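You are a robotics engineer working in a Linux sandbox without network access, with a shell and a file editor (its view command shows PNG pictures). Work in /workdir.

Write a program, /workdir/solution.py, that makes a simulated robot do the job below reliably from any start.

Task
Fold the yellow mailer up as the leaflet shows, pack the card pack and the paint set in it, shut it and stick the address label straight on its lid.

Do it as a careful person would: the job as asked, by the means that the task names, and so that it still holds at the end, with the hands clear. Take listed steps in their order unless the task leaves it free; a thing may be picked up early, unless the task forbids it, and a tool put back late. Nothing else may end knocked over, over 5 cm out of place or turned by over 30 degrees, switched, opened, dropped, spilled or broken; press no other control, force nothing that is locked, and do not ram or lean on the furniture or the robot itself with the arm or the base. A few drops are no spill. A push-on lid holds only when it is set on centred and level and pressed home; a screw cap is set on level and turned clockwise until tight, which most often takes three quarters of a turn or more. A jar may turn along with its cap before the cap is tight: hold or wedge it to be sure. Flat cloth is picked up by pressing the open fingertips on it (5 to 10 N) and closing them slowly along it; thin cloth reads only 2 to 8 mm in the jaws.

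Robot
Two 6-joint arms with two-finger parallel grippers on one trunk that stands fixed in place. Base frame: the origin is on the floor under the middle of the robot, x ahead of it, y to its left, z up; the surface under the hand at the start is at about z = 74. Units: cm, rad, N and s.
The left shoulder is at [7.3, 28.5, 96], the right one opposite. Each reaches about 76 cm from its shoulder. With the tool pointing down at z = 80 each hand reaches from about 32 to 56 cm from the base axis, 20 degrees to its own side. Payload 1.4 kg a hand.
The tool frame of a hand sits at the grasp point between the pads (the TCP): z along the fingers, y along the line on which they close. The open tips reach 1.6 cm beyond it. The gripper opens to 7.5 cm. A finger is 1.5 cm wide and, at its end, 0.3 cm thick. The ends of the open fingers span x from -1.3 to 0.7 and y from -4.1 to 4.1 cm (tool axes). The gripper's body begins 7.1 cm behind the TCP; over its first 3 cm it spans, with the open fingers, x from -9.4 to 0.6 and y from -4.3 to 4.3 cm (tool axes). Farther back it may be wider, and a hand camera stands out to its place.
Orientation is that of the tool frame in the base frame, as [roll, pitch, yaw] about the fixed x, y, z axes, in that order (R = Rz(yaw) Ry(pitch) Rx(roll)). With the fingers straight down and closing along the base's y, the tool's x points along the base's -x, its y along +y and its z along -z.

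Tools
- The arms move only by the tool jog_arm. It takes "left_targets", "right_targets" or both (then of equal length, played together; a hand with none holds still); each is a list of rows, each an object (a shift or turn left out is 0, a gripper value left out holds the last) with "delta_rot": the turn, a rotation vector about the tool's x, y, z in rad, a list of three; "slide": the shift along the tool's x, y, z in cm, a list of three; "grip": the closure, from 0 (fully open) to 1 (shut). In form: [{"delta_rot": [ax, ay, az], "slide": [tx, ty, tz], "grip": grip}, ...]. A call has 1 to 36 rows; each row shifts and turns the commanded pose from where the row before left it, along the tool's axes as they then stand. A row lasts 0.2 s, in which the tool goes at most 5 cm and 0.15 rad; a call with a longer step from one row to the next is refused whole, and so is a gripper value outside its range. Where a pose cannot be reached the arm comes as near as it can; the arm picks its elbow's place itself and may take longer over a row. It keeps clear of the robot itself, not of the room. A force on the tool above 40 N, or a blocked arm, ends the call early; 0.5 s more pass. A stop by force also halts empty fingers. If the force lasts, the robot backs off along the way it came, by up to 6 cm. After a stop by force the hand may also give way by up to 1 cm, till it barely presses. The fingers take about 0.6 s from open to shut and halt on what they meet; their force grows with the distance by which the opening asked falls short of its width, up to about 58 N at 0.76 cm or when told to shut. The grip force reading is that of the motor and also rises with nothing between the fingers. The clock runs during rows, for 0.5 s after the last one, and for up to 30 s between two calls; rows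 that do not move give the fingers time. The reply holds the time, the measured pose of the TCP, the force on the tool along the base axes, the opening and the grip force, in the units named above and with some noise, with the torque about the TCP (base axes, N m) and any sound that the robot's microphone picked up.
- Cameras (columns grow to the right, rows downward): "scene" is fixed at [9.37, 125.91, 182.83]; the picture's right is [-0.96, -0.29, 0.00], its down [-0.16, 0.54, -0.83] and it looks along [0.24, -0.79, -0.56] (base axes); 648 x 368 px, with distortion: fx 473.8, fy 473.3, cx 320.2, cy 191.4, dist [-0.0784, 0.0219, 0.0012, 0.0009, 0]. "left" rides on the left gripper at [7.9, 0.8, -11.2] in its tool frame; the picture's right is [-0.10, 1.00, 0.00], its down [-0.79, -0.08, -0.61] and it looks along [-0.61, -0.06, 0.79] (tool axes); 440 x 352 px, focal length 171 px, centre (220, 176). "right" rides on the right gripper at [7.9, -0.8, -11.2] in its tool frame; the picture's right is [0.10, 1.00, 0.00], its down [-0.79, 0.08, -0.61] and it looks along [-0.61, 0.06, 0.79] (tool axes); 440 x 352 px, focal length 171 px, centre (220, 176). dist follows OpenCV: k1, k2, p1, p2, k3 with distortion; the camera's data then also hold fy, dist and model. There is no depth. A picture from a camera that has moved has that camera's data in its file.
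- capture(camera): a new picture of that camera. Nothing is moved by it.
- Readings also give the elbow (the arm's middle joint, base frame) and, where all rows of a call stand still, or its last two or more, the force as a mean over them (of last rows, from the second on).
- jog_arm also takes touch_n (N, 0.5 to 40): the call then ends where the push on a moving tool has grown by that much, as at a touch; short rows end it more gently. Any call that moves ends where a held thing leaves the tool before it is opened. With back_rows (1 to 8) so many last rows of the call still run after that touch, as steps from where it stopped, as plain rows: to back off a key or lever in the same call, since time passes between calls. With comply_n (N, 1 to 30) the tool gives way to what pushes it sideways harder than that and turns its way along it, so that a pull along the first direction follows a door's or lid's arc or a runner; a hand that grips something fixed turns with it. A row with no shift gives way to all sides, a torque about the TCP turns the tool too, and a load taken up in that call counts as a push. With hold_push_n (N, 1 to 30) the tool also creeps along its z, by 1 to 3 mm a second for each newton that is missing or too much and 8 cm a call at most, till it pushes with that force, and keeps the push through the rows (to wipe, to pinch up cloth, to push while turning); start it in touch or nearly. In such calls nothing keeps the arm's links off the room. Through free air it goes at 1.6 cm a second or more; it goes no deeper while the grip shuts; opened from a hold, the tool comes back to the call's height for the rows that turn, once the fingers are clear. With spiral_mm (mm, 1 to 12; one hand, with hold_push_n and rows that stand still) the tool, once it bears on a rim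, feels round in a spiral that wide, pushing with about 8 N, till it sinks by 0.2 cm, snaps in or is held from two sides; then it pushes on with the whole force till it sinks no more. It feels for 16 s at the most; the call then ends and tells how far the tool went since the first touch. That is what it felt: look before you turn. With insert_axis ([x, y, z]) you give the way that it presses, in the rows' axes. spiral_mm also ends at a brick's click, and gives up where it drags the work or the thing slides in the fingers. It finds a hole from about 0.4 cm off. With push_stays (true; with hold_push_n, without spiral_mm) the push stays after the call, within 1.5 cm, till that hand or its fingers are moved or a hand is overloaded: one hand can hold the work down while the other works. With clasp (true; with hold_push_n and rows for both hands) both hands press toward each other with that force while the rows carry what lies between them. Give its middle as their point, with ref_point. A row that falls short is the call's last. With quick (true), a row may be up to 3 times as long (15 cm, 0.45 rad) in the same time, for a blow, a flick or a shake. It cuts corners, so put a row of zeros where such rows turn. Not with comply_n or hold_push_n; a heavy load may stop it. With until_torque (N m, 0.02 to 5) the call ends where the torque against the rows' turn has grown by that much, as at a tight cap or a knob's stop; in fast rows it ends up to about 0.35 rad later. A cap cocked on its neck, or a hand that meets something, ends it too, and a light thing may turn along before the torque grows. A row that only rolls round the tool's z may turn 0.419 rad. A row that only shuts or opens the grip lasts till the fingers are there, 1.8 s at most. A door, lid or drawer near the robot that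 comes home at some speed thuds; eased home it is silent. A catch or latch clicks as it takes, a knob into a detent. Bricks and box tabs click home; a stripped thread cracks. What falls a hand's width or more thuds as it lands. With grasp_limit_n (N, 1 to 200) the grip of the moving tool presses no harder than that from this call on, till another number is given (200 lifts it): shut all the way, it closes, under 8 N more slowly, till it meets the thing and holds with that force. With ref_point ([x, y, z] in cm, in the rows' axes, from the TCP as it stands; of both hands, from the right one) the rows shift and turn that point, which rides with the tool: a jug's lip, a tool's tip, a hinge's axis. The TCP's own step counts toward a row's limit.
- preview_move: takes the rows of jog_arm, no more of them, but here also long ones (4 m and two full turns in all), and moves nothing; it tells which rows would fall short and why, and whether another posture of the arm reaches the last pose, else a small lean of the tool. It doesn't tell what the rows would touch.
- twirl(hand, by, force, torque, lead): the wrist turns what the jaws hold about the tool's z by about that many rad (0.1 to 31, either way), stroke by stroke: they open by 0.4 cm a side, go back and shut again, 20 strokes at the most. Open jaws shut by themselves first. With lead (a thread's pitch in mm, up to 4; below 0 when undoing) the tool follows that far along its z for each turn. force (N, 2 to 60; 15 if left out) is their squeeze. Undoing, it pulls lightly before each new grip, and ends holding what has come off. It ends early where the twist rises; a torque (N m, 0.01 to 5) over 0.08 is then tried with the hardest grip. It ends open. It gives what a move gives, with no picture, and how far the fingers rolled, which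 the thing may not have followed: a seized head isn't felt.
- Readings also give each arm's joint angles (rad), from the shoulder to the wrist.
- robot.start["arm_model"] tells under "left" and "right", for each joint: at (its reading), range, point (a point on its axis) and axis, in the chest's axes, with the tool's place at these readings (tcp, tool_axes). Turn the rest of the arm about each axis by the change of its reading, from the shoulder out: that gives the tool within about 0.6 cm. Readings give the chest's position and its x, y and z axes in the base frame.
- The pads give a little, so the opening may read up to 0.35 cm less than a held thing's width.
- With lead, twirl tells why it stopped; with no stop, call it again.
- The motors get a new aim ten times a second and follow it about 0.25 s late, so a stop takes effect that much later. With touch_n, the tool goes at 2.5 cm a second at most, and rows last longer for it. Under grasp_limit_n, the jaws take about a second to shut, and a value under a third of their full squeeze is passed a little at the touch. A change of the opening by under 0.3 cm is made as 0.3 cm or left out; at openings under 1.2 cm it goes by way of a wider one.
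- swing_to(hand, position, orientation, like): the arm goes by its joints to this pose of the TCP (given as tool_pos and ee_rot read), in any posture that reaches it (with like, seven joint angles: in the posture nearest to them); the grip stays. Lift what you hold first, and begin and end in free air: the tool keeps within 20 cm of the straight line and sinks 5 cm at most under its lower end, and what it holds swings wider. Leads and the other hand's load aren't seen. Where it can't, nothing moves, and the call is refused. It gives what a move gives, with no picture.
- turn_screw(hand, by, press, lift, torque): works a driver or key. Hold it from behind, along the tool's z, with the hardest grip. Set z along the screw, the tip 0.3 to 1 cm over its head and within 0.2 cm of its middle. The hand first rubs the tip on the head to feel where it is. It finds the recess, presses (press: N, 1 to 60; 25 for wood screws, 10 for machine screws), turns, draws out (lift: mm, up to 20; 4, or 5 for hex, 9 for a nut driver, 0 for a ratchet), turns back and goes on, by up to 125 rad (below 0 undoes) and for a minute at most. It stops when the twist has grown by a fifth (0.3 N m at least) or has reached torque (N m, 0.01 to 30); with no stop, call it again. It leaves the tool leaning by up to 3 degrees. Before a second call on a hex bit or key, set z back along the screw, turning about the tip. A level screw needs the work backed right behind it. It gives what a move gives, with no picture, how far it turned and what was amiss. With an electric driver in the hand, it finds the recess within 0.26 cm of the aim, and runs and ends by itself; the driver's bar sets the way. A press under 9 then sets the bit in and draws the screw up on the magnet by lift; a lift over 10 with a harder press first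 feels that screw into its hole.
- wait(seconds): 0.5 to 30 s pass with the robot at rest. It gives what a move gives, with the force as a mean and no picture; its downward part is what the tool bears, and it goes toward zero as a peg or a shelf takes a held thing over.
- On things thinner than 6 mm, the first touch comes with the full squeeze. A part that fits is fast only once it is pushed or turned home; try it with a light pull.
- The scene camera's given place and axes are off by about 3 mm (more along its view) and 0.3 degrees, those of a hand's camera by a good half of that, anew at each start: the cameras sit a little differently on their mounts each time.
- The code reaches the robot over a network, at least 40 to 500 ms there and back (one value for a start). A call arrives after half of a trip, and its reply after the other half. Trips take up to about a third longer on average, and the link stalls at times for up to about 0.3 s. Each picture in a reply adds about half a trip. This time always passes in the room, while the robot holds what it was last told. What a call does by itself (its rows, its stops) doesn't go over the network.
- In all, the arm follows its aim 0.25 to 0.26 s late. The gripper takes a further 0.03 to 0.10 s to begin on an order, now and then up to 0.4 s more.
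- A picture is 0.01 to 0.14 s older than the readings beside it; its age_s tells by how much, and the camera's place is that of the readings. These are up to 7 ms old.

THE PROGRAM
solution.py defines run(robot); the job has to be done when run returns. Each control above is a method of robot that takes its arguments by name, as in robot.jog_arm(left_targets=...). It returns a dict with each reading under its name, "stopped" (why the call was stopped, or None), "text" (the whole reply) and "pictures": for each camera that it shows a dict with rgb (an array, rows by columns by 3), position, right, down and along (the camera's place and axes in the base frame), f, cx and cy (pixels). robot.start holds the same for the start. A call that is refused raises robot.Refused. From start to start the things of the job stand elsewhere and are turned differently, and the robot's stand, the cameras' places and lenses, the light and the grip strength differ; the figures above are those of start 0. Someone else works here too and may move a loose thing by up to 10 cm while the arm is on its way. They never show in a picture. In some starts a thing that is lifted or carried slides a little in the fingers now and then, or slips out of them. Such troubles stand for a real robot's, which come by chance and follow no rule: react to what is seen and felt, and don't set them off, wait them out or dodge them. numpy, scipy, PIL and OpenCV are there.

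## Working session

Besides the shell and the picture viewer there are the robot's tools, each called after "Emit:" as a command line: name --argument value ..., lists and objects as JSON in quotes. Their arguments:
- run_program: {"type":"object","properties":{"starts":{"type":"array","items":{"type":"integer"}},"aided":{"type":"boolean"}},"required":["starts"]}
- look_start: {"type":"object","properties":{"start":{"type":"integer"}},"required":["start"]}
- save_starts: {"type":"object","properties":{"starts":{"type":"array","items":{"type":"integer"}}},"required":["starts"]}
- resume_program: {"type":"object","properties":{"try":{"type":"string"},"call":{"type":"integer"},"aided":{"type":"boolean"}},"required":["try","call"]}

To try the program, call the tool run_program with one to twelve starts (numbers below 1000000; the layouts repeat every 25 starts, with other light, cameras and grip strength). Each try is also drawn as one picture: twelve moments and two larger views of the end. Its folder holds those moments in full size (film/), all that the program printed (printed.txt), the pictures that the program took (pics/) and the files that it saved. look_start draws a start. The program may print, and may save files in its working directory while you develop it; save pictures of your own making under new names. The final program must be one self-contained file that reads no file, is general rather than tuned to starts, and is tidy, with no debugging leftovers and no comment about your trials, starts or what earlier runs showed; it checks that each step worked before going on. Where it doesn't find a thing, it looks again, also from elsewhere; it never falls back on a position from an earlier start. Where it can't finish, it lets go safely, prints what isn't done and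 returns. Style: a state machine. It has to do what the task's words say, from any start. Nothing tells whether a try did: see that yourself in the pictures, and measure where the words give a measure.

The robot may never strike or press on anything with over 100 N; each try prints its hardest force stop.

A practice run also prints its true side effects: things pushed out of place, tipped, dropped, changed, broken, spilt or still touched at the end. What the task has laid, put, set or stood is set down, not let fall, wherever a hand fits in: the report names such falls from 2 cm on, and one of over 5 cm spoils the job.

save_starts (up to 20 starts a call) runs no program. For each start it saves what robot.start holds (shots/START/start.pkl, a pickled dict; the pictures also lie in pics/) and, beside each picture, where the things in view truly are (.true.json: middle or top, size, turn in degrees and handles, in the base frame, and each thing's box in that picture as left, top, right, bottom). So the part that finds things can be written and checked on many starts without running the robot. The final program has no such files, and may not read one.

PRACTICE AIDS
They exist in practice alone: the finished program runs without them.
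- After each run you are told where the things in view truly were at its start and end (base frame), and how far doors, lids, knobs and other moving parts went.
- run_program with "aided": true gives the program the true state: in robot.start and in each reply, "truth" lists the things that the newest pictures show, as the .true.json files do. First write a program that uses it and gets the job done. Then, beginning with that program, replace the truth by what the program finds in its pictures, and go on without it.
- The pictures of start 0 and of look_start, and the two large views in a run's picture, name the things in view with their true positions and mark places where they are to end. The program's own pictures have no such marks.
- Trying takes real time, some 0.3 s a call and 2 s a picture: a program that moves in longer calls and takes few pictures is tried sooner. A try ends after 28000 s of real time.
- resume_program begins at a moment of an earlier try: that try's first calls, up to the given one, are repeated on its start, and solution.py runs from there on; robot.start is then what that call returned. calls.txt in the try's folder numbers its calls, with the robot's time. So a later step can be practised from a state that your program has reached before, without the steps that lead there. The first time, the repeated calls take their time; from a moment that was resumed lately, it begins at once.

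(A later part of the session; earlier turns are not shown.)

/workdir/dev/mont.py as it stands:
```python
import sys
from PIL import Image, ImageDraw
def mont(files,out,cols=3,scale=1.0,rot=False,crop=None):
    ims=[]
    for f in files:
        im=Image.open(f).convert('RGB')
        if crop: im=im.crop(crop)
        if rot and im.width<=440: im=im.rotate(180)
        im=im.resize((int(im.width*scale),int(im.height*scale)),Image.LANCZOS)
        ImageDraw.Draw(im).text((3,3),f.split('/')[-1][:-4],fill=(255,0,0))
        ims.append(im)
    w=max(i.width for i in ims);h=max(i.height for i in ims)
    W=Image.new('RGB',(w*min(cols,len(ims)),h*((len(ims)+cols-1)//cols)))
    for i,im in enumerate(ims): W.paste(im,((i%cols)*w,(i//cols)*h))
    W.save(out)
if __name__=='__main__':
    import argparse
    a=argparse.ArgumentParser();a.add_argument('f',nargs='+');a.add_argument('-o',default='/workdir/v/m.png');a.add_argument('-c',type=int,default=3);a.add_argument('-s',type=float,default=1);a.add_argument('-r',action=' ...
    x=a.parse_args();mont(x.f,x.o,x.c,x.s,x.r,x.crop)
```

```bash
cd /workdir; cat src/d_fold.py
```

```text
# ---------------------------------------------------------------- working flaps

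# A way to do something: the hand, its (pose, opening, mailer) at key moments, its settings, its cost.
Way = namedtuple('Way', 'hand keys settings cost')
WIDTH = {name: ((outline - crease[:2]) @ away[:2]).max() for name, (_, crease, away, outline) in PANELS.items()}
INSET, ROOT, GAPE = 1.0, 1.5, 4.6
HEEL = vec(0.6, 0, -7.2)
LENGTH = {name: np.ptp(outline @ away[1::-1]) for name, (_, _, away, outline) in PANELS.items()}
YIELD = 0.0135    # N m that bend one centimetre of a crease for good


def back_off(M, by):
    return M @ pose(None, (0, 0, -by))


def span(begin, end, step):
    return np.linspace(begin, end, int(abs(end - begin) / step) + 2)


def unfold(mailer, story):
    """The states that a list of changes (flap angles, or 'place') leads through."""
    for change in story:
        mailer = mailer.but(change)
        yield mailer


def between(a, b, t):
    return Mailer(blend(a.place, b.place, t), {name: a.angles[name] * (1 - t) + b.angles[name] * t for name in NAMES})


def milestones(mailer, story):
    """The states of a story from its start on, with one more between every two."""
    states = [mailer, *unfold(mailer, story)]
    return states + [between(a, b, 0.5) for a, b in zip(states, states[1:])]


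def outward(flap):
    """The direction off a flap's outer face, but level where that would lead down."""
    return unit(np.maximum(-flap[:3, 2], (-1, -1, 0)))


def grasp(name, stance, depth):
    """Tool pose in a flap's frame with so much of the flap between the fingers."""
    along, slant, facing = stance
    R = turn(X, -90) @ turn(Y, slant) @ aim(-Z, facing * X)
    return tip_at(R, (along, max(WIDTH[name] - depth, ROOT) + 0.6 * abs(sind(slant)), 0))


class Folder(Arms):
    """The ways of getting hold of a flap and bending it."""

    floor = list(product((3, 5.5), (-1, 2.2), [CARD]))    # where a hand may hold the mailer down

    def choose(self, ways, touching, what, partner=None):
        """The way with the most room for its cost; room beyond 2 cm counts for little.

        The other arm counts as an obstacle if it has to stay where it is."""
        def score(room, cost):
            return np.minimum(np.minimum(room, 1.6 + 0.2 * room), 2.8) - cost

        best, best_score = None, -np.inf
        for hand in dict.fromkeys(way.hand for way in ways):
            mine = [way for way in ways if way.hand is hand]
            other = self.other(hand).balls() if partner is None and self.other(hand).busy else partner
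            poses = np.array([[key[0] for key in way.keys] for way in mine])
            costs, rooms = np.array([way.cost for way in mine]), hand.room(poses).min(1)
            order = np.argsort(-score(rooms, costs), kind='stable')
            for i in range(0, len(order), 12):
                some = [k for k in order[i:i + 12] if rooms[k] > 0 and score(rooms[k], costs[k]) > best_score]
                if not some:
                    continue
                keys = [key for k in some for key in mine[k].keys]
                gaps = self.clearance(hand, poses[some].reshape(-1, 4, 4), np.array([key[1] for key in keys]),
                                      np.array([key[2].frames for key in keys]), touching, other)
                for k, room in zip(some, np.minimum(rooms[some], gaps.reshape(len(some), -1).min(1))):
                    if room > 0 and score(room, costs[k]) > best_score:
                        best, best_score = mine[k], score(room, costs[k])
        if best is None:
            raise Trouble('no room to ' + what)
        return best._replace(cost=2.8 - best_score)

    def park(self, hand):
        goal = pose(aim(vec(0.15, -0.25 * hand.side, -1), vec(-1, 0.8 * hand.side, 0)), (31, 30 * hand.side, 95))
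        if distance(hand.target.pose, goal)[0] > 1:
            self.travel(hand, goal)

    def arrive(self, way, opening):
        """Bring a hand to the first pose of a way and look at the mailer from there."""
        other = self.other(way.hand)
        if not other.busy:
            self.park(other)
        self.travel(way.hand, way.keys[0][0], opening)
        before = self.mailer.place
        self.look(way.hand)
        shift, angle = distance(before, self.mailer.place)
        if shift > 2 or angle > 0.12:
            raise Trouble('the mailer has moved')

    # -- raising a flap from the table

    def astride(self, name, stance, inset, lean, opening):
        """Jaws astride a crease, one fingertip on the card `inset` inside it, leaning inward about that tip."""
        along, slant, facing = stance
        frame = self.mailer.flap(name, 0)
        R = frame[:3, :3] @ turn(X, lean) @ turn(Y, slant) @ aim(-Z, facing * X)
        return tip_at(R, apply(frame, (along, -inset, CARD / 2 + 0.4 * abs(sind(slant)))), facing * opening / 2)

    def pinning(self, name, stance, inset, lean, opening, force=16):
        return pressing(self.astride(name, stance, inset, lean, opening), opening, -force * Z, stance[2] * opening / 2)

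    def plan_flip(self, name, hands, alongs):
        ways = []
        for lean in (48, 42, 36, 30):
            raised = self.mailer.but({name: lean})
            for stance in product(alongs, (0, 12, -12, 25, -25), (1, -1)):
                at = partial(self.astride, name, stance, INSET, opening=OPEN)
                keys = [(shifted(at(0), 5 * Z), OPEN, self.mailer), (at(0), OPEN, self.mailer), (at(lean), OPEN, raised)]
                ways += [Way(hand, keys, (stance, lean), abs(stance[1]) / 40 + (48 - lean) / 12) for hand in hands]
        return self.choose(ways, ['table', name], 'flip a flap')

    def flip(self, name, way):
        """Pin the card with one finger, catch the flap's edge with the other and tip the hand over."""
        hand, (stance, lean) = way.hand, way.settings
        rest = self.mailer.angles[name]
        inset = INSET if rest > 8 else min(INSET, (OPEN - WIDTH[name]) / 2 + 0.1)
        at = partial(self.pinning, name, stance, inset)
        reach = WIDTH[name] * cosd(rest) + inset
        asked = reach - 2.4
        self.move(hand, Target(shifted(at(-3, OPEN).pose, 0.7 * Z), OPEN))
        self.settle(hand)
        self.move(hand, at(-3, OPEN, force=0), at(-3, OPEN), speed=0.7)
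        self.play({hand: [at(-3, reach)._replace(opening=asked)]}, grasp_limit_n=13)
        self.clench(hand)
        caught = hand.opening
        self.play({hand: [at(a, max(caught - a / 35, asked))._replace(opening=asked) for a in span(0, lean, 3.5)]})
        hand.target = hand.target._replace(opening=hand.opening)
        self.move(hand, at(lean - 12, OPEN, force=4), Target(shifted(at(5, OPEN).pose, 5 * Z)), spin=0.14)

    def clench(self, hand):
        """Wait until closing jaws stand still."""
        for _ in range(4):
            before = hand.opening
            self.wait(0.5)
            if abs(hand.opening - before) < 0.06:
                return

    # -- pinching a flap that stands off the table

    def around(self, name, stance, depth, angle):
        """Half-open jaws, set for a flap at `angle`, round its edge as it stands.

        Gives the pose clear of the edge, the pose with the outer finger on it, and how deep it is in the jaws."""
        flap = self.mailer.flap(name, angle)
        edge = apply(self.mailer.flap(name), (0, WIDTH[name], -CARD / 2))
        depth = min(depth, (edge[2] - TABLE - 0.35 - 0.6 * abs(sind(stance[1]))) / max(flap[2, 1], 0.1))
        M = shifted(flap @ grasp(name, stance, depth), edge - apply(flap, (0, WIDTH[name], -GAPE / 2)))
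        gap = GAPE / 2 - min((angle - self.mailer.angles[name]) / 30, 1.1)
        return shifted(M, gap * outward(flap)), M, depth

    def plan_pinch(self, name, hands, alongs, stories, depth=2.4, slants=(0, 12, -12, 25, -25)):
        """A stance in which to pinch a flap, and then to lead it through one of the stories."""
        ways = []
        for bend in (0, 18, 35, 47, 57):
            angle = self.mailer.angles[name] + bend
            plots = [milestones(self.mailer.but({name: angle}), story) for story in stories]
            for stance in product(alongs, slants, (1, -1)):
                M, _, deep = self.around(name, stance, depth, angle)
                hold = grasp(name, stance, deep)
                for rank, states in enumerate(plots):
                    keys = [(back_off(M, deep + 3.5), GAPE, self.mailer), (M, GAPE, self.mailer)]
                    keys += [(state.flap(name) @ hold, CARD, state) for state in states]
                    cost = abs(stance[1]) / 60 + (bend / 50) ** 2 + 0.4 * rank
                    ways += [Way(hand, keys, (stance, depth, angle, stories[rank]), cost) for hand in hands]
        return self.choose(ways, ['table', name], 'pinch a flap')

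    def pinch(self, name, way):
        hand, (stance, depth, angle, _) = way.hand, way.settings
        self.arrive(way, GAPE)
        clear, M, depth = self.around(name, stance, depth, angle)
        self.move(hand, back_off(clear, depth + 2), clear)
        self.settle(hand, 0.2)
        flap, bend = self.mailer.flap(name, angle), max(angle - self.mailer.angles[name], 0)
        near = depth * np.tan(np.radians(bend)) + 0.6
        closed = shifted(M, (near - GAPE) / 2 * flap[:3, 2])
        self.move(hand, M, Target(closed, near), speed=0.6)
        self.move(hand, Target(shifted(closed, bend / 80 * outward(flap)), 0), grasp_limit_n=12)
        self.rests = dict(self.mailer.angles)
        self.mailer = self.mailer.but({name: angle})
        self.grip(hand, name, grasp(name, stance, depth))

    # -- leading a pinched flap

    def grip(self, hand, name, hold):
        M = self.mailer.flap(name) @ hold
        self.move(hand, Target(M, 0), speed=0.7, grasp_limit_n=45)
        self.clench(hand)
        if not 0.12 < hand.opening < 0.8:
            raise Trouble('the flap is not between the fingers')
        hand.busy = name, hold

    def bending(self, mailer, name, point, press):
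        """Force and moment at a point of a flap that keep its creases bent.

        With `press`, the flap also has to hold the mailer down with that force."""
        screws, moments = [], []
        while name != 'base':
            angle, frame = mailer.angles[name], mailer.flap(name)
            give = 7 + 0.42 * abs(angle)
            self.rests[name] = np.clip(self.rests[name], angle - give, angle + give)
            if name[0] != 'rim':
                screws.append(np.r_[np.cross(frame[:3, 0], point - frame[:3, 3]) / 100, frame[:3, 0]])
                moments.append(YIELD * LENGTH[name] * (angle - self.rests[name]) / give)
            name = PANELS[name][0]
        down = vec(0, 0, -press, 0, 0, 0)
        scale = vec(0.3, 0.3, 0, 0.04, 0.04, 0.04) if press else np.repeat((1, 0.04), 3)
        return down + scale * np.linalg.lstsq(np.array(screws) * scale, moments - np.array(screws) @ down, rcond=0.05)[0]

    def lead(self, hand, story, press=0):
        """Take the pinched flap through a story."""
        name, hold = hand.busy
        targets = []
        for state in unfold(self.mailer, story):
            shift, angle = distance(self.mailer.flap(name) @ hold, state.flap(name) @ hold)
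            for t in span(0, 1, 1 / (max(angle / 0.07, shift / 1.2) + 0.1))[1:]:
                now = between(self.mailer, state, t)
                M = now.flap(name) @ hold
                targets.append(Target(M, 0, self.bending(now, name, M[:3, 3], press)))
            self.mailer = state
        self.move(hand, *targets)

    def relax(self, hand, names, press=0):
        """Ease the creases back to where they will rest."""
        self.lead(hand, [{name: self.rests[name] for name in names}], press)

    def let_go(self, hand):
        M, hand.busy = hand.target.pose, None
        self.move(hand, Target(M, 0), Target(M, 3), Target(M, 3), back_off(M, 7))

    # -- holding the mailer down

    def plan_hold(self, hand, beside):
        """Shut fingers on the base, out of the way in which the other hand will work."""
        partner = arm_balls(-hand.side, np.array([key[0] for key in beside.keys]), np.array([key[1] for key in beside.keys]))
        ways, states = [], [self.mailer] + [key[2] for key in beside.keys[::-2]]
        for (x, y, z), ahead, inward, roll in product(self.floor, (0, 0.3, 0.6), (0.3, 0.6, 0.9), range(-90, 91, 30)):
            R = aim(vec(ahead, -inward * hand.side, -1), turn(Z, roll) @ -X)
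            M = tip_at(R, apply(self.mailer.place, (-x * hand.side, y, z + 0.1)))
            ways.append(Way(hand, [(shifted(M, 6 * Z), 0.5, self.mailer)] + [(M, 0.5, state) for state in states],
                            inv(self.mailer.place) @ M, np.hypot(ahead, inward - 0.6) + 0.1 * x))
        return self.choose(ways, ['table'], 'hold the mailer down', partner=partner)

    def steadied(self, hand, plan, force=20):
        """A way from `plan`, with the other hand holding the mailer down clear of it."""
        holder = self.other(hand)
        if holder.busy:
            with suppress(Trouble):
                way = plan()
                if way.cost < 2.4:
                    return way
            self.lift_off(holder)
        way = plan()
        hold = self.plan_hold(holder, way)
        self.arrive(hold, 0.5)
        M = self.mailer.place @ hold.settings
        self.move(holder, shifted(M, 0.7 * Z), M, pressing(M, 0.5, -force * Z), speed=1.5)
        holder.busy = True
        return way

    def lift_off(self, hand):
        M, hand.busy = hand.target.pose, None
        self.move(hand, M, shifted(M, 7 * Z))

    # -- sweeping a flap round with shut fingers

    def behind(self, mailer, name, R, spot):
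        """Shut fingers that just touch the outer face of a flap, their tips near a spot of it."""
        flap, index = mailer.flap(name), NAMES.index(name)
        away = outward(flap)
        upright = abs(flap[2, 0]) < 0.5
        radius = spot[1] - 0.06 * max(90 - mailer.angles[name], 0) * upright
        M, shifts = tip_at(R, apply(flap, (spot[0], radius, 0))), np.arange(0, 8, 0.05)
        balls = apply(M, HAND_BALLS[:FINGERS, :3]) + shifts[:, None, None] * away
        gaps = panel_gaps(mailer.frames, balls.reshape(-1, 3))[index].reshape(-1, FINGERS) - RADII[:FINGERS]
        return shifted(M, shifts[gaps.min(1) < 0].max(initial=0) * away)

    def swept(self, name, angle):
        """The mailer with a flap pushed to an angle; a wall gives a little when its ear is pushed."""
        parent = PANELS[name][0]
        give = np.clip((angle - 90) / 60, 0, 1) * {'base': 0, 'lid': 12 + self.mailer.angles['lid']}.get(parent, 8)
        return self.mailer.but({name: angle, parent: self.mailer.angles[parent] - give})

    def plan_sweep(self, name, hand, angle, spot):
        states = [self.swept(name, a) for a in np.linspace(self.mailer.angles[name] - 14, angle, 5)]
        ways = []
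        for ahead, inward, roll in product((0, 0.2, 0.4, 0.6), (0, 0.2, 0.4, 0.6), range(-90, 91, 30)):
            R = aim(vec(ahead, -inward * hand.side, -1), turn(Z, roll) @ -X)
            keys = [(self.behind(state, name, R, spot), 0, state) for state in states]
            ways.append(Way(hand, [(shifted(keys[0][0], 5 * Z), 0, self.mailer)] + keys, (R, spot, angle),
                            np.hypot(ahead, inward - 0.2) + 0.6 * abs(R[1, 0])))
        return self.choose(ways, [name, 'table'], 'sweep a flap round')

    def sweep(self, name, way):
        hand, (R, spot, angle) = way.hand, way.settings
        self.arrive(way, 0)
        begin = self.mailer.angles[name]
        rest = max(0.58 * angle, begin)

        def at(a, rest):
            state = self.swept(name, a)
            force = YIELD * LENGTH[name] * np.clip((a - rest) / (7 + 0.42 * a), 0, 1) / spot[1] * 100
            return pressing(self.behind(state, name, R, spot), 0, force * state.flap(name)[:3, 2])

        start = at(begin - 14, begin)
        self.move(hand, shifted(start.pose, 4 * Z), start, *(at(a, begin) for a in span(begin, angle, 12)))
        self.wait(1)
        self.move(hand, *(at(a, rest) for a in span(angle, rest - 12, 18)[1:]), shifted(at(rest - 12, rest).pose, 6 * Z))
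        self.mailer = self.mailer.but({name: rest})

    # -- rolling a side wall over

    def cup(self, side, outer, bent, lean, slack, slant, y):
        """Jaws round a side wall: one fingertip on the inner wall, the other `slack` cm outside the outer wall."""
        rim = np.clip((bent - 135) * 1.3, 0, 90)
        mailer = self.mailer.but({('outer', side): outer, ('rim', side): rim, ('inner', side): bent - rim})
        R = mailer.flap(('outer', side), 0)[:3, :3] @ turn(X, -lean) @ turn(Y, slant * side) @ aim(-Z, side * X)
        touch = apply(mailer.flap(('inner', side)), (-y * side, 3.5, -CARD / 2))
        corner, across = mailer.flap(('rim', side))[:3, 3], side * R[:, 1]
        normal = -mailer.flap(('outer', side))[:3, 2]
        opening = max(across @ (touch - corner), normal @ (corner - touch) / -(normal @ across)) + CARD / 2 + slack
        opening = np.clip(opening, 0.6, OPEN)
        return tip_at(R, touch, side * opening / 2), opening, mailer

    def cup_path(self, side, stance, step):
        (slant, lean), outer = stance, self.mailer.angles['outer', side]
        bent = self.mailer.angles['rim', side] + self.mailer.angles['inner', side]
        stages = np.array([(outer, bent - 22, lean, 1.5, slant, 0.5), (outer + 10, 88, lean, 0.6, slant, 0.5),
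                           (74, 96, lean, 0, slant, 0.5), (89, 100, min(lean, 42), 0, slant, 0.5),
                           (89, 130, 24, 0, max(slant, 40), 1), (89, 150, 8, 0, max(slant, 44), 1.5)])
        keys = [self.cup(side, *(a * (1 - t) + b * t)) for a, b in zip(stages, stages[1:]) for t in np.arange(0, 1, step)]
        return [(back_off(keys[0][0], 5), keys[0][1], self.mailer)] + keys + [self.cup(side, *stages[-1])]

    def over_wall(self, side, opening, y=3.4, z=1.8):
        """Jaws deep over a rolled wall, the outer finger on it; at the usual depth the hand's heel is on the rim."""
        R = self.mailer.flap(('outer', side), 0)[:3, :3] @ turn(Y, 48 * side) @ aim(-Z, side * X)
        return tip_at(R, apply(self.mailer.place, (side * (9.45 - opening / 2), y, z)))

    def plan_roll(self, hand, side):
        ways = []
        for stance in product((20, 28, 35, 42), (50, 42, 35)):
            keys = self.cup_path(side, stance, 1)
            keys.append((self.over_wall(side, 2.5, z=3.5), 2.5, keys[-1][2]))
            ways.append(Way(hand, keys, stance, abs(stance[0] - 35) / 50 + (50 - stance[1]) / 15))
        touching = ['table'] + [(part, side) for part in ('outer', 'rim', 'inner', 'front ear', 'back ear')]
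        return self.choose(ways, touching, 'roll a side wall')

    def follow(self, hand, keys):
        """Take the fingertips along a path against the card's spring, pushing harder where they lag."""
        self.move(hand, *(Target(*key[:2]) for key in keys[:2]), grasp_limit_n=200)
        self.settle(hand, 0.2)
        force = np.zeros(3)
        for i in range(2, len(keys), 2):
            self.move(hand, *(pressing(M, opening, force) for M, opening, _ in keys[i:i + 2]), loose=True)
            force = np.clip(force + 2 * (apply(hand.target.pose, TIP * Z) - hand.tip()), (-3, -3, -7), (3, 3, 2))

    def roll(self, side, way):
        """Stand the outer wall up, fold the inner wall down over the ears and squeeze it till the rim gives."""
        hand = way.hand
        self.arrive(way, way.keys[0][1])
        self.follow(hand, self.cup_path(side, way.settings, 0.25))
        hand.busy = True
        for _ in range(8):
            self.move(hand, *[pressing(self.over_wall(side, 1, 1.5, 3.6), 0, -5 * Z)] * 4, loose=True)
            if hand.opening < 1.05:
                return
        raise Trouble('the side wall does not close')

    def seat(self, hand, side):
        """Bend the rim with the heel of the hand, squeeze the tabs over their slots and press them in."""
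        M = shifted(self.over_wall(side, 1), 0.3 * side * self.mailer.place[:3, 0])

        def heel(opening, force):
            return Target(M, opening, np.r_[-force * Z, np.cross(M[:3, :3] @ HEEL / 100, -force * Z)])

        def press(most):
            for _ in range(8):
                if -hand.target.push[2] < most - 2:
                    self.play({hand: [heel(hand.target.opening, min(8 - hand.target.push[2], most))]})

        clicks = self.clicks
        self.move(hand, Target(hand.pose, hand.opening), Target(hand.pose, 1.7), loose=True)
        self.move(hand, Target(shifted(M, 1.4 * Z), 3.4), heel(3.4, 2), speed=0.6, loose=True)
        for most in (24, 26, 30, 30):
            self.jaws(hand, 3.4)
            press(most)
            self.wait(0.5)
            self.move(hand, heel(3.4, 1), loose=True)
            for opening in (1.02, 0, 1.6):
                self.jaws(hand, opening)
                press(most)
                self.wait(0.5)
            self.move(hand, heel(1.6, 0), loose=True)
            if self.clicks > clicks:
                return
        raise Trouble('the tabs do not click')
```

```bash
cd /workdir; cat src/e_pack.py dev/h.py dev/hj.py dev/x5.py
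```

```text
# ---------------------------------------------------------------- packing and shutting

GOODS = {'card pack': vec(9, 5.6, 1.8), 'paint set': vec(8.8, 5, 1.8)}
BERTHS = {'card pack': 3.0, 'paint set': -3.5}


class Packer(Folder):
    """Lays the goods in the box and shuts its lid."""

    def berth(self, name):
        return self.mailer.place @ pose(turn(Z, 90), (BERTHS[name], 0.3, CARD))

    def plan_pack(self, name):
        """A grip across an item, slanted so that the hand also fits in front of the upright lid."""
        ways, width = [], GOODS[name][1]
        for hand, slant, end in product(self.hands.values(), (34, 29, 39), (0, 180)):
            hold = tip_at(aim(vec(sind(slant), 0, -cosd(slant)), -X), (0.3, 0, 0.25 + 0.7 * sind(slant)))
            grip = pose(turn(Z, end)) @ hold
            here, there = self.goods[name] @ grip, self.berth(name) @ hold
            keys = [(shifted(here, 7 * Z), OPEN), (here, OPEN), (shifted(there, 9 * Z), width), (there, width)]
            ways.append(Way(hand, [key + (self.mailer,) for key in keys], (grip, hold), abs(slant - 34) / 20))
        return self.choose(ways, ['table', 'goods'], 'take the ' + name)

    def pick(self, name, way):
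        hand, (grip, _), size = way.hand, way.settings, GOODS[name]
        self.arrive(way, OPEN)
        M = self.goods[name] @ grip
        self.move(hand, shifted(M, 2.5 * Z))
        self.settle(hand)
        self.move(hand, M, speed=0.8)
        self.jaws(hand, 0, grasp_limit_n=30)
        self.clench(hand)
        if abs(hand.opening - size[1]) > 0.6:
            raise Trouble('the %s is not between the fingers' % name)
        corners = [(x, y * size[1], 0.9) for x in (-3, 0, 3) for y in (-0.25, 0.25)]
        hand.cargo = np.c_[apply(inv(grip), corners), np.full(6, 2)]
        self.move(hand, shifted(M, 3.5 * Z))

    def stow(self, name, hand, hold):
        """Set the item in the jaws down in its berth; `hold` is the tool's pose in the item's frame."""
        ahead = self.mailer.place[:3, 1]
        self.travel(hand, shifted(self.berth(name) @ hold, 9 * Z - 4 * ahead))
        self.look(hand)
        M = self.berth(name) @ hold
        self.move(hand, shifted(M, 8 * Z - 0.7 * ahead))
        self.settle(hand)
        self.move(hand, shifted(M, 2.5 * Z), pressing(M, 0, -4 * Z), speed=1.2)
        width, hand.cargo = hand.opening, np.zeros((0, 4))
        self.jaws(hand, width + 0.9)
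        self.move(hand, Target(M, width + 0.9), back_off(M, 2.5), shifted(back_off(M, 7), 4 * Z))

    def plan_tuck(self):
        return self.plan_pinch('tuck', list(self.hands.values()), (0, 2.5, -2.5),
                               [[{'lid': -6, 'tuck': angle}] for angle in (94, 86, 78)], slants=(0, 15, -15))

    def crease_tuck(self, way):
        """Lead the tuck flap forward, then open the jaws and take it on with the upper fingertip."""
        hand = way.hand
        self.pinch('tuck', way)
        self.lead(hand, way.settings[-1], press=5)
        M, flap, begin = hand.target.pose, self.mailer.flap('tuck'), self.mailer.angles['tuck']
        spot, upper = apply(inv(flap) @ M, TIP * Z) - CARD / 2 * Z, -np.sign(M[:3, 1] @ flap[:3, 2])
        hand.busy = None

        def at(angle, share, force):
            state = self.mailer.but({'tuck': angle})
            touch = apply(state.flap('tuck'), spot)
            R = turn(self.mailer.place[:3, 0], -25 * share) @ M[:3, :3]
            opening = 1 + 2.6 * share
            push = force * unit(apply(state.flap('lid'), (spot[0], 0, 0)) - touch)
            return pressing(tip_at(R, touch, upper * opening / 2), opening, push, upper * opening / 2)

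        self.move(hand, *(at(begin + (125 - begin) * t, t, 7) for t in np.linspace(0, 1, 9)), loose=True)
        self.move(hand, at(95, 1, 4), at(65, 1, 0), at(50, 1, 0), back_off(at(50, 1, 0).pose, 5), loose=True)
        self.mailer = self.mailer.but({'lid': 0, 'tuck': 62})

    def corner(self, facing, lid, tuck, pitch, slack):
        """Jaws round the lid's edge: one fingertip on the tuck flap, the other `slack` cm off the lid."""
        mailer = self.mailer.but({'lid': lid, 'tuck': tuck})
        R = mailer.place[:3, :3] @ turn(X, pitch) @ aim(-Z, facing * X)
        touch, crease = apply(mailer.flap('tuck'), (0, 3.8, -CARD / 2)), mailer.flap('tuck')[:3, 3]
        across, normal = -facing * R[:, 1], -mailer.flap('lid')[:3, 2]
        opening = max(across @ (crease - touch), normal @ (crease - touch) / (normal @ across)) + CARD / 2 + slack
        return tip_at(R, touch, facing * opening / 2), opening, mailer

    def shut_path(self, stance, step):
        (facing, pitch), lid, tuck = stance, self.mailer.angles['lid'], self.mailer.angles['tuck']
        stages = np.array([(lid, tuck - 15, pitch, 2.2), (lid + 2, max(tuck, 90), pitch, 1.8),
                           (max(lid + 2, 10), 122, pitch - 6, 1.2), (max(lid + 2, 26), 150, pitch - 10, 0.2),
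                           (50, 150, 32, 0), (72, 146, 50, 0)])
        keys = [self.corner(facing, *(a * (1 - t) + b * t)) for a, b in zip(stages, stages[1:]) for t in np.arange(0, 1, step)]
        return [(back_off(keys[0][0], 3), keys[0][1], self.mailer)] + keys + [self.corner(facing, *stages[-1])]

    def plan_shut(self):
        ways = [Way(hand, self.shut_path(stance, 1), stance, stance[1] / 20)
                for hand in self.hands.values() for stance in product((1, -1), (15, 22, 29, 36))]
        return self.choose(ways, ['lid', 'tuck', 'front'], 'shut the lid')

    def shut(self, way):
        """Bring the lid down with the tuck flap held in, let the flap spring out in the box and press the lid home."""
        hand, facing = way.hand, way.settings[0]
        self.arrive(way, way.keys[0][1])
        keys = self.shut_path(way.settings, 0.25)
        self.follow(hand, keys)
        M, opening, state = keys[-1]
        spot = apply(inv(state.flap('lid')) @ M, (0, -facing * opening / 2, TIP))

        def on_lid(lid, force):
            R = self.mailer.place[:3, :3] @ aim(-Z, facing * X)
            touch = apply(self.mailer.flap('lid', lid), spot)
            return pressing(tip_at(R, touch, -facing * 3), 6, -force * Z, -facing * 3)

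        self.move(hand, on_lid(72, 3), speed=0.5, spin=0.06, loose=True)
        for lid, force in ((80, 5), (90, 8), (90, 15)):
            self.move(hand, on_lid(lid, force), speed=0.7)
        self.wait(1)
        self.move(hand, on_lid(90, 0), shifted(on_lid(90, 0).pose, 8 * Z))
        self.mailer = self.mailer.but({'lid': 90, 'tuck': 90})


# ======================= dev harness
import builtins, os, pickle, sys, types
np.set_printoptions(precision=2, suppress=True, linewidth=170)
CAL={1: [-0.00926, -0.00993, 0.01169, -0.03934, -0.02908, 0.07549, -0.00068, 0.00033, -0.00071, 0.08975, 0.12275, -0.22972, 0.0025, -0.01045, 0.00102, -0.48844, 0.34111, 0.36686, 0.0, 0.00123, -0.00084, 0.00912, 0.01441, 0.0054], -1: [-0.00312, -0.00151, 0.01235, 0.01452, -0.00227, -0.01853, -0.00055, -0.00209, -0.00033, 0.10462, 0.05762, 0.2576, -0.00373, -0.02199, 0.00616, 0.95048, 0.142, 0.32079, 0.0, 0.00088, -0.00039, 0.00841, 0.0115, 0.00685]}
OFFLINE='/runs/' not in os.getcwd()
START=0 if OFFLINE else int(os.getcwd().split('start')[-1]); VAR=START//25
def print(*a,**k):
    if OFFLINE: return builtins.print(*a,**k)
    with open('out.txt','a') as f: builtins.print(*a,file=f,**k)
TN={'front wall':'front','back wall':'back','lid':'lid','tuck flap':'tuck'}
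for _s,_w in((1,'right'),(-1,'left')):
    for _a,_b in(('front ear','front ear'),('back ear','back ear'),('lid wing','wing'),('outer wall','outer'),('wall top','rim'),('inner wall','inner')): TN[_w+' '+_a]=(_b,_s)
def short(n): return n[:2] if isinstance(n,str) else 'LR'[n[1]>0]+''.join(w[0] for w in n[0].split())
def show_angles(A): return ' '.join('%s=%.0f'%(short(n),v) for n,v in A.items() if abs(v)>1.4)
class Spy:
    "counts calls, keeps the newest truth, logs"
    def __init__(s,robot,n=0):
        s.robot=robot; s.n=n; s.start=robot.start; s.Refused=robot.Refused; s.truth={}; s.job=None; s.fresh={}; s.time=0; s.note(robot.start)
    def note(s,r):
        s.last=r; s.time=r.get('time',s.time); s.fresh={t['name']:t for t in r.get('truth',[])}; s.truth.update(s.fresh)
    def __getattr__(s,name):
        f=getattr(s.robot,name)
        def g(**k):
            r=f(**k); s.n+=1; s.note(r)
            for l in r['text'].split('\n'):
                if any(w in l for w in ('lick','sound','thud','heard')): print('  SOUND #%d'%s.n,l[:150],[k for k in r if 'sound' in k or 'hear' in k])
            return r
        return g
    def angles(s,fresh=False): return {TN[n[14:]]:t['now'] for n,t in (s.fresh if fresh else s.truth).items() if 'now' in t and n[14:] in TN}
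    def mailer(s):
        t=s.truth['yellow mailer']; m=Mailer(flat_pose(*t['centre'][:2],t['yaw']),s.angles())
        P=[(TN[n[14:]],u['centre']) for n,u in s.fresh.items() if 'now' in u]
        if len(P)>3 and t['tilt']<2:
            c=lambda n:np.r_[(PANELS[n][3].min(0)+PANELS[n][3].max(0))/2,.15]
            L=np.array([apply(inv(m.place)@m.frames[NAMES.index(n)],c(n)) for n,_ in P])[:,:2]; W=np.array([p for _,p in P])[:,:2]
            L=L-L.mean(0); W=W-W.mean(0); yaw=np.degrees(np.arctan2((L[:,0]*W[:,1]-L[:,1]*W[:,0]).sum(),(L*W).sum()))
            m=m.but({'place':flat_pose(*t['centre'][:2],t['yaw']+np.clip(wrap(yaw-t['yaw']),-.5,.5))})
        return m
_play=Arms.play
VERBOSE=True; OBS=True
def _logged(self,paths,**o):
    stop=_play(self,paths,**o); sp=self.robot; r=sp.last
    if VERBOSE or stop:
        B=self.mailer.place if self.mailer else np.eye(4); out='#%d %.0fs'%(sp.n,sp.time)
        for h in paths:
            M=h.pose; W=paths[h][-1].pose
            out+=' %s %s miss %s %.1f° F %s o%.2f'%(h.name[0],apply(inv(B)@M,(0,0,TIP)).round(1),(B[:3,:3].T@(apply(M,(0,0,TIP))-apply(W,(0,0,TIP)))).round(2),np.degrees(distance(M,W)[1]),(B[:3,:3].T@r[h.name+'_wrist_force']).round(),h.opening)
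            d=distance(h.commanded,h.read)
            if d[0]>3: out+=' lag%.1f/%.2f'%d
        extra=[l for l in r['text'].split('\n') if not l.startswith(('left','right','chest','time','truth','stopped')) or 'short' in l]
        A=sp.angles(True); old=getattr(self,'_shown',{}); ch={n:v for n,v in A.items() if abs(v-old.get(n,0))>1.5}; self._shown={**old,**ch}
        out+=' '+' '.join('%s=%.0f'%(short(n),v) for n,v in ch.items())
        t=sp.fresh.get('yellow mailer')
        if t:
            D=inv(B)@flat_pose(*t['centre'][:2],t['yaw'],t['centre'][2]-.15)
            if np.linalg.norm(D[:3,3])>.25 or abs(yaw_of(D))>1.1 or t['tilt']>1: out+=' |box %.1f %.1f %.1f %.0f° t%.0f'%(*D[:3,3],yaw_of(D),t['tilt'])
        print(' '.join(out.split()).replace(' miss ',' m').replace('. ',' ').replace('.]',']').replace('[ ','['),(stop or '')[:75])
    return stop
Arms.play=_logged
def _register():
    m=types.ModuleType('sol'); sys.modules['sol']=m
    for k,v in list(globals().items()):
        if isinstance(v,type) and v.__module__ in(__name__,'sol'): v.__module__='sol'; setattr(m,k,v)
def checkpoint(job,tag=''):
    if OFFLINE: return
    _register(); sp=job.robot; job.robot=None; pickle.dump((job,sp.truth),open('ck_%d.pkl'%sp.n,'wb')); job.robot=sp
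    print('== CK %d %s t=%.0f'%(sp.n,tag,sp.time),show_angles(sp.angles()))
def restore(robot,run,n):
    _register(); job,tr=pickle.load(open('/workdir/runs/%s/ck_%d.pkl'%(run,n),'rb')); job.robot=Spy(robot,n); job.robot.truth={**tr,**job.robot.truth}; return job
def next_variant():
    "successive runs take successive entries of dev/queue"
    q=open('/workdir/dev/queue').read().split(); open('/workdir/dev/queue','w').write(' '.join(q[1:])); print('VARIANT',q[0]); return q[0]

_jaws=Arms.jaws
def _lj(self,hand,o,**k):
    _jaws(self,hand,o,**k); sp=self.robot; r=sp.last
    if OFFLINE: return
    A=sp.angles(True); old=getattr(self,'_shown',{}); ch={n:v for n,v in A.items() if abs(v-old.get(n,0))>1.5}; self._shown={**old,**ch}
    s_=-hand.side; o_,m_,i_=(A.get((n,s_),np.nan) for n in('outer','rim','inner')); tab=' tab %.2f %.2f '%(9.32+6.12*cosd(o_)+.67*cosd(o_+m_)+6.19*cosd(o_+m_+i_),.15+6.12*sind(o_)+.67*sind(o_+m_)+6.19*sind(o_+m_+i_)-.15*abs(cosd(o_+m_+i_)))
    print(tab+'#%d jaws %.2f>%.2f grip %.0f Fz %.0f'%(sp.n,o,hand.opening,r[hand.name+'_finger_force'],r[hand.name+'_wrist_force'][2]),' '.join('%s=%.0f'%(short(n),v) for n,v in ch.items()),(r['stopped'] or '')[:70])
Arms.jaws=_lj

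class Job(Packer):
    def look(self,hand=None,*a,**k):
        sp=self.robot
        if OFFLINE: return
        cam=hand.name if hand else 'scene'
        if cam!='scene' and BOTH: sp.capture(camera='scene')
        r=sp.capture(camera=cam)
        self.mailer=sp.mailer(); self.goods=goods_of(sp.truth)
        save_shot(self,cam,r)
def goods_of(T): return {n:flat_pose(*T[n]['centre'][:2],T[n]['yaw'],T[n]['centre'][2]-.9) for n in GOODS}
def save_shot(job,cam,r):
    sp=job.robot
    pickle.dump(dict(cam=cam,pic=r['pictures'][cam],truth=dict(sp.truth),fresh=list(sp.fresh),hands={s:(h.q,h.opening,h.load,h.read) for s,h in job.hands.items()}),open('shot_%03d.pkl'%sp.n,'wb'))
def fresh_job(robot):
    job=Job(Spy(robot)); sp=job.robot
    for s,h in job.hands.items(): h.errors=np.array(CAL[s]); h.rebase()
    if OFFLINE: sp.truth.update(TRUTH)
    job.mailer=sp.mailer(); T=sp.truth; job.goods=goods_of(T)
    L=flat_pose(*T['address label']['centre'][:2],T['address label']['yaw'])
    job.obstacles['feeder']=block(L@pose(None,(0,2.6,0)),(12,14.4,7.5))
    a,b=T['card pack'],T['paint set']
    job.obstacles['goods']=block(flat_pose(*((vec(*a['centre'])+b['centre'])/2)[:2],a['yaw']-3.5),(13,21,2.9))
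    return job
def run(robot):
    try: main(robot)
    except Trouble as e: print('TROUBLE',e)

_choose=Folder.choose
QUIET=False; BOTH=True
def eases(self,w,touching,partner):
    P=np.array([k[0] for k in w.keys]); o=self.other(w.hand); p=o.balls() if partner is None and o.busy else partner
    return np.minimum(w.hand.room(P),self.clearance(w.hand,P,np.array([k[1] for k in w.keys]),np.array([k[2].frames for k in w.keys]),touching,p)),p
def _ch(self,ways,touching,what,partner=None):
    if QUIET: return _choose(self,ways,touching,what,partner)
    try: w=_choose(self,ways,touching,what,partner)
    except Trouble:
        w=max(ways,key=lambda w:eases(self,w,touching,partner)[0].min()); e,p=eases(self,w,touching,partner); j=int(np.argmin(e)); print('  best',e.round(1),w.hand.name,desc(w.settings),why(self,w.hand,*w.keys[j],touching,p)); raise
    e,p=eases(self,w,touching,partner); j=int(np.argmin(e))
    print(' >',what,w.hand.name,desc(w.settings),'cost %.1f'%w.cost,'k%d'%j,why(self,w.hand,*w.keys[j],touching,p)); return w
def why(self,hand,M,o,m,touching,partner):
    q,mg=inverse(hand.side,M); q=q-hand.errors[:6]; r=np.minimum(q-LIMITS[:,0],LIMITS[:,1]-q); out=[(20*(r.min()-.06),'j%d'%(r.argmin()+1)),(2*mg-1.2,'reach')]
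    C=arm_balls(hand.side,M,o); F=FINGERS
    for n,ob in self.obstacles.items():
        g=outside(ob,C)-RADII
        if n in touching: g[:F]=99
        out.append((g.min(),'%s/%s'%(n,ball(g.argmin()))))
    g=panel_gaps(m.frames,C)-RADII; g[np.array([n in touching for n in NAMES])|('table' in touching)&(m.frames[:,2,2]>.995),:F]=99; a,b=np.unravel_index(g.argmin(),g.shape); out.append((g.min(),'%s/%s'%(short(NAMES[a]),ball(b))))
    if partner is not None: out.append(((cdist(C,partner.reshape(-1,3))-RADII[:,None]-np.resize(RADII,partner.size//3)).min()-1,'other'))
    return ' '.join('%s:%.1f'%(n,v) for v,n in sorted(out)[:2])
def ball(i):
    F=2*len(FINGER)
    return 'finger%d'%(i%len(FINGER)) if i<F else 'body' if i<F+10 else 'cam' if i<F+14 else 'link%d'%(i-F-14)
def desc(s):
    if isinstance(s,np.ndarray) and s.shape==(4,4) and abs(s[2,2])>.5: return 'xy %.1f %.1f yaw %.0f tilt %.0f'%(s[0,3],s[1,3],yaw_of(s),np.degrees(np.arccos(abs(s[2,2]))))
    if isinstance(s,np.ndarray) and s.shape==(4,4): return 'at %.1f %.1f slant %.0f f%d'%(s[0,3],s[1,3],np.degrees(np.arctan2(-s[0,2],-s[1,2])),np.sign(np.cross(Z,s[:3,2])@s[:3,0]))
    if isinstance(s,np.ndarray) and s.shape==(3,3): return 'yaw %.0f tilt %.0f'%(yaw_of(s),np.degrees(np.arccos(abs(s[2,2]))))
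    if isinstance(s,float): return '%.3g'%s
    if isinstance(s,dict): return ' '.join('%s=%.0f'%(short(n),v) for n,v in s.items() if n!='place')
    if isinstance(s,(tuple,list)): return '('+', '.join(desc(x) for x in s)+')'
    return str(s)
Folder.choose=_ch

def done(job,h,tag):
    job.look(h); print(' =>',tag,show_angles(job.mailer.angles),job.mailer.place[:2,3],round(yaw_of(job.mailer.place))); checkpoint(job,tag)
def s_flip(job,hs,n,A,need):
    f=job.plan_flip(n,hs,A); job.arrive(f,OPEN)
    for k in range(6):
        if job.mailer.angles[n]>need: break
        job.flip(n,f); job.look(f.hand); print(' flip',job.mailer.angles[n])
        if OFFLINE: job.mailer=job.mailer.but({n:21})
    checkpoint(job,'flipped')
def s_carry(job,hs,*p):
    w=job.plan_pinch('front',hs,[-4.5,4.5],[[{'place':flat_pose(*p)},{'front':a}] for a in (120,110,100)]); job.pinch('front',w); h=w.hand
    job.lead(h,w.settings[-1][:1],press=1); job.lead(h,w.settings[-1][1:],press=6); job.relax(h,['front'],3); job.let_go(h); done(job,h,'carried')
def s_pre(job,h,n,A,need):
    s_flip(job,[h],n,A,15)
    if job.mailer.angles[n]>need: return
    w=job.plan_pinch(n,[h],A,[[{n:a}] for a in (140,132,124,116)]); job.pinch(n,w)
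    job.lead(h,w.settings[-1],press=5); job.relax(h,[n],3); job.let_go(h); done(job,h,'led')
def held(job,h,plan): return plan() if job.mailer.angles['outer',h.side]>80 else job.steadied(h,plan)
def sweeps(s): return [('front',160,(-4*s,4.8),76),(('front ear',s),148,(-.4*s,4),80),(('back ear',s),152,(0,4),82)]
def s_sweeps(job,h,s):
    for n,a,spot,need in sweeps(s):
        for k in range(2):
            if job.mailer.angles[n]<need: job.sweep(n,held(job,h,lambda:job.plan_sweep(n,h,a,spot))); done(job,h,'swept')
def s_nudge(job,h,s):
    job.sweep('front',held(job,h,lambda:job.plan_sweep('front',h,97,(-4*s,4.8)))); done(job,h,'nudged')
def s_lift(job,h,s):
    o,i=('outer',s),('inner',s)
    w=held(job,h,lambda:job.plan_pinch(i,[h],[0,2*s,-2*s],[[{o:48,i:t-48},{o:96,i:t-96}] for t in (120,108,96)],slants=[s*a for a in (0,12,25,35,45)])); job.pinch(i,w)
    job.lead(h,w.settings[-1]); job.relax(h,[o,i]); job.let_go(h); done(job,h,'lifted')
def p_hoist(job,h,s):
    e=('back ear',s); b0=job.mailer.angles['back']
    return job.plan_pinch(e,[h],[s,0],[[{'back':b}] for b in (95,87,79,71,62,54) if b0+35<b<b0+65 or b0>37 and b==95],depth=2.8,slants=[-s*a for a in (0,10,20,30,40,50)])
def s_brace(job,h,s):
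    w=job.plan_pinch('front',[h],[-5*s],[[{'front':89}]],slants=[-s*a for a in (15,25)]); job.pinch('front',w); job.lead(h,w.settings[-1],press=3); job.lead(h,[{}],press=10); checkpoint(job,'braced')
def s_hoist(job,h,s):
    e=('back ear',s); o=job.other(h)
    for k in range(5):
        w=p_hoist(job,h,s); job.pinch(e,w)
        if w.settings[-1][0]['back']>90: break
        job.lead(h,w.settings[-1],press=3); job.relax(h,['back',e],2); job.let_go(h); done(job,h,'hoisted')
    job.lead(h,[{}],press=4); job.relax(o,['front'],2); job.let_go(o); job.park(o)
    job.lead(h,w.settings[-1],press=4); job.lead(h,[{'back':97}],press=9); job.mailer=job.mailer.but({'back':90}); checkpoint(job,'back up')
def s_roll(job,h,s):
    o=job.other(h)
    if s>0: job.lead(o,[{'back':88}],press=9)
    job.roll(s,job.plan_roll(h,s)); done(job,h,'squeezed')
def s_seat(job,h,s):
    o=job.other(h)
    if s>0: job.jaws(h,1.5); job.lead(o,[{'back':97}],press=9)
    if not OFFLINE: job.seat(h,s)
    if OFFLINE: job.mailer=job.mailer.but({(p,s):90 for p in ('outer','rim','inner','front ear','back ear')}); job.move(h,Target(job.over_wall(s,1.6),1.6))
    job.let_go(o)
    job.move(h,Target(job.over_wall(s,1,1,3.5),1.8),loose=True); job.move(h,pressing(job.over_wall(s,.9,1,3.5),0,-5*Z),loose=True)
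    done(job,h,'rolled')
def s_pack(job,n):
    for k in range(4):
        try: w=job.plan_pack(n); job.pick(n,w); job.stow(n,w.hand,w.settings[1]); break
        except Trouble as e:
            print('trouble',e); h=w.hand; h.cargo=np.zeros((0,4)); job.move(h,Target(shifted(h.target.pose,3*Z),OPEN)); job.park(h); job.look(h)
    done(job,w.hand,'packed')
    print(n,apply(inv(job.mailer.place),job.goods[n][:3,3]),wrap(yaw_of(inv(job.mailer.place)@job.goods[n]),180))
def s_wing(job,h,s):
    job.floor=[(3.2,y,CARD+1.8) for y in (-1,-2.8)]; n=('wing',s)
    for k in range(2):
        if job.mailer.angles[n]<87: job.sweep(n,job.steadied(h,lambda:job.plan_sweep(n,h,156,(s,4)),15)); done(job,h,'wing')
    job.lift_off(job.other(h))
def s_tuck(job): w=job.plan_tuck(); job.crease_tuck(w); done(job,w.hand,'tuck')
def s_shut(job): w=job.plan_shut(); job.shut(w); job.wait(2); done(job,w.hand,'shut')
PLAN=[eval('lambda j,L,R:'+c) for c in """s_flip(j,[L,R],'front',[-4.5,4.5,-7,7],20);s_carry(j,[L,R],39,0,-90)
s_pre(j,R,('back ear',1),[0,1,-1],50);s_pre(j,L,('back ear',-1),[0,1,-1],50);s_pre(j,R,('inner',1),[0,2,-2],55);s_pre(j,L,('inner',-1),[0,2,-2],55)
s_sweeps(j,R,1);s_lift(j,R,1);j.lift_off(L);s_brace(j,R,1);s_hoist(j,L,-1)
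s_roll(j,R,1);s_seat(j,R,1);s_sweeps(j,L,-1);s_lift(j,L,-1);s_roll(j,L,-1);s_seat(j,L,-1);j.let_go(L);done(j,L,'box')
s_pack(j,'card pack');s_pack(j,'paint set');s_wing(j,R,1);s_wing(j,L,-1);s_tuck(j);s_shut(j)""".replace('\n',';').split(';')]
PLANS={0:PLAN,1:PLAN}
FROM=('063_start1',504,24)
def main(robot):
    job=restore(robot,*FROM[:2]) if FROM and not OFFLINE else fresh_job(robot); job.clicks=0; L,R=job.hands[1],job.hands[-1]
    job.goods=goods_of(job.robot.truth)
    for h in (L,R):
        if not hasattr(h,'checks'): h.cargo=np.zeros((0,4)); h.rebase()
    if OFFLINE and FROM[2]>18: job.mailer=Mailer(flat_pose(40.4,-1.1,-92),{n:90 for n in NAMES if n not in('base','lid','tuck') and n[0]!='wing'}).but({('wing',1):92,('wing',-1):92,'tuck':64} if FROM[2]>23 else {})
    for f in PLANS[VAR][FROM[2] if FROM and (not OFFLINE or FROM[2]>18) else 0:]: f(job,L,R)
```

Emit:
resume_program --try "064_start1" --call 527 --aided true

```text
start 1: the program ran to its end; ended at 775 s after 13 calls; force stops 0; side effects: none; picture: runs/065_start1/film.png
truly, at the start (base frame, cm): yellow mailer middle [36.7, 1.4, 74.1], turned -88.0 degrees; card pack middle [44.5, -31.8, 76.0], turned -172.0 degrees; yellow mailer inside top [37.1, 1.4, 74.3], turned -88.0 degrees; paint set middle [45.1, -41.8, 76.0], turned -179.0 degrees; address label middle [42.7, 30.3, 81.5], turned -73.0 degrees; yellow mailer left front ear middle [27.6, 12.8, 74.1], turned to -0.0 degrees (shut 90.0, open 0.0); yellow mailer left outer wall middle [36.4, 13.8, 74.1], turned to -0.0 degrees (shut 90.0, open 0.0); yellow mailer left wall top middle [36.3, 17.2, 74.1], turned to 0.0 degrees (shut 90.0, open 0.0); yellow mailer front wall middle [27.8, 1.2, 74.1], turned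 to 0.0 degrees (shut 90.0, open 0.0); yellow mailer left inner wall middle [36.2, 20.5, 74.1], turned to 0.0 degrees (shut 90.0, open 0.0); yellow mailer left back ear middle [45.2, 13.3, 74.1], turned to 0.0 degrees (shut 90.0, open 0.0); yellow mailer back wall middle [45.7, 1.7, 74.1], turned to -0.0 degrees (shut 90.0, open 0.0); yellow mailer right inner wall middle [37.2, -17.7, 74.1], turned to 0.0 degrees (shut 90.0, open 0.0); yellow mailer right wall top middle [37.1, -14.3, 74.1], turned to 0.0 degrees (shut 90.0, open 0.0); yellow mailer right front ear middle [28.2, -10.4, 74.1], turned to -0.0 degrees (shut 90.0, open 0.0); yellow mailer right outer wall middle [37.1, -11.0, 74.1], turned to -0.0 degrees (shut 90.0, open 0.0)
truly, at the end (base frame, cm): address label middle [42.7, 30.3, 81.5], turned -73.0 degrees; label feeder middle [46.3, 31.5, 77.7], turned -73.0 degrees; folded painting t-shirt middle [42.0, 51.5, 77.1], turned -89.0 degrees; small goods board middle [44.8, -36.8, 74.5], turned -176.0 degrees; folded painting t-shirt middle [43.0, 51.9, 75.0], turned -91.0 degrees; yellow mailer right wall top middle [41.3, -10.0, 80.3], turned to 85.3 degrees (shut 90.0, open 0.0); yellow mailer right outer wall middle [41.3, -10.3, 77.2], turned to 89.6 degrees (shut 90.0, open 0.0); yellow mailer right inner wall middle [41.3, -9.6, 77.3], turned to 94.0 degrees (shut 90.0, open 0.0); yellow mailer lid middle [41.8, -1.0, 80.0], turned to 91.1 degrees (shut 90.0, open 0.0); yellow mailer front wall middle [35.8, -0.7, 77.2], turned to 89.2 degrees (shut 90.0, open 0.0); blue ringed brush middle [62.0, -46.2, 76.1], turned -90.0 degrees; red ringed brush middle [62.0, -49.3, 76.1], turned -90.0 degrees; yellow ringed brush middle [62.0, -52.4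, 76.1], turned -90.0 degrees; brush rest middle [62.0, -54.0, 75.1], turned -90.0 degrees; blue ringed brush middle [62.0, -55.6, 76.1], turned -90.0 degrees
truly, parts that move: yellow mailer left front ear turns from 90 (shut) to 0 (open) degrees: -0 at the start, -0 to -0 on the way, -0 at the end; yellow mailer left outer wall turns from 90 (shut) to 0 (open) degrees: -0 at the start, -0 to 89.6 on the way, 89.6 at the end; yellow mailer left wall top turns from 90 (shut) to 0 (open) degrees: 0 at the start, 0 to 86.8 on the way, 86.6 at the end; yellow mailer front wall turns from 90 (shut) to 0 (open) degrees: 0 at the start, 0 to 89.4 on the way, 89.2 at the end; yellow mailer left inner wall turns from 90 (shut) to 0 (open) degrees: 0 at the start, 0 to 92.7 on the way, 92.7 at the end; yellow mailer left back ear turns from 90 (shut) to 0 (open) degrees: 0 at the start, 0 to 0 on the way, 0 at the end; yellow mailer back wall turns from 90 (shut) to 0 (open) degrees: -0 at the start, -0 to 91.3 on the way, 91.2 at the end; yellow mailer right inner wall turns from 90 (shut) to 0 (open) degrees: 0 at the start, 0 to 94 on the way, 94 at the end
```

```bash
cd /workdir; cat runs/065_start1/out.txt | cut -c1-200; ls runs/065_start1 runs/065_start1/pics
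```

```text
#528 763s r [29.2 -8.8 19.2] m[0.06 0.32 -0.26] 0.3° F [-0 3 1] o6.02 
12.865847843542051 [2.1]
#529 766s l [-31.9 -0.3 8.5] m[-0.42 -0.12 -0.31] 0.4° F [-0 -4 -0] o7.45 
8.101427710757038 [3.54]
#532 769s l [-31.9 1.1 11.2] m[0.1 -0.15 0.09] 0.6° F [-1 2 -2] o7.45 
6.118911014263145 [4.24]
#535 772s l [-31.8 -0.4 12.3] m[0.04 -0.09 0.21] 0.3° F [-1 -0 0] o7.45 
1.9013330180911192 [2.02]
#538 775s l [-30.6 -0.4 9.2] m[0.03 0.23 0.12] 0.5° F [1 0 0] o7.45 
runs/065_start1:
calls.txt
film
film.png
out.txt
pics
printed.txt
shot_531.pkl
shot_534.pkl
shot_537.pkl
shot_540.pkl
solution.py

runs/065_start1/pics:
590_right.json
590_right.png
593_scene.json
593_scene.png
594_left.json
594_left.png
596_scene.json
596_scene.png
597_left.json
597_left.png
599_scene.json
599_scene.png
600_left.json
600_left.png
602_scene.json
602_scene.png
603_left.json
603_left.png
```

```bash
cd /workdir; python3 dev/mont.py runs/065_start1/pics/{594,597,600,603}_left.png -s 2 -c 2 -o v/a.png
```

```text
(no output)
```

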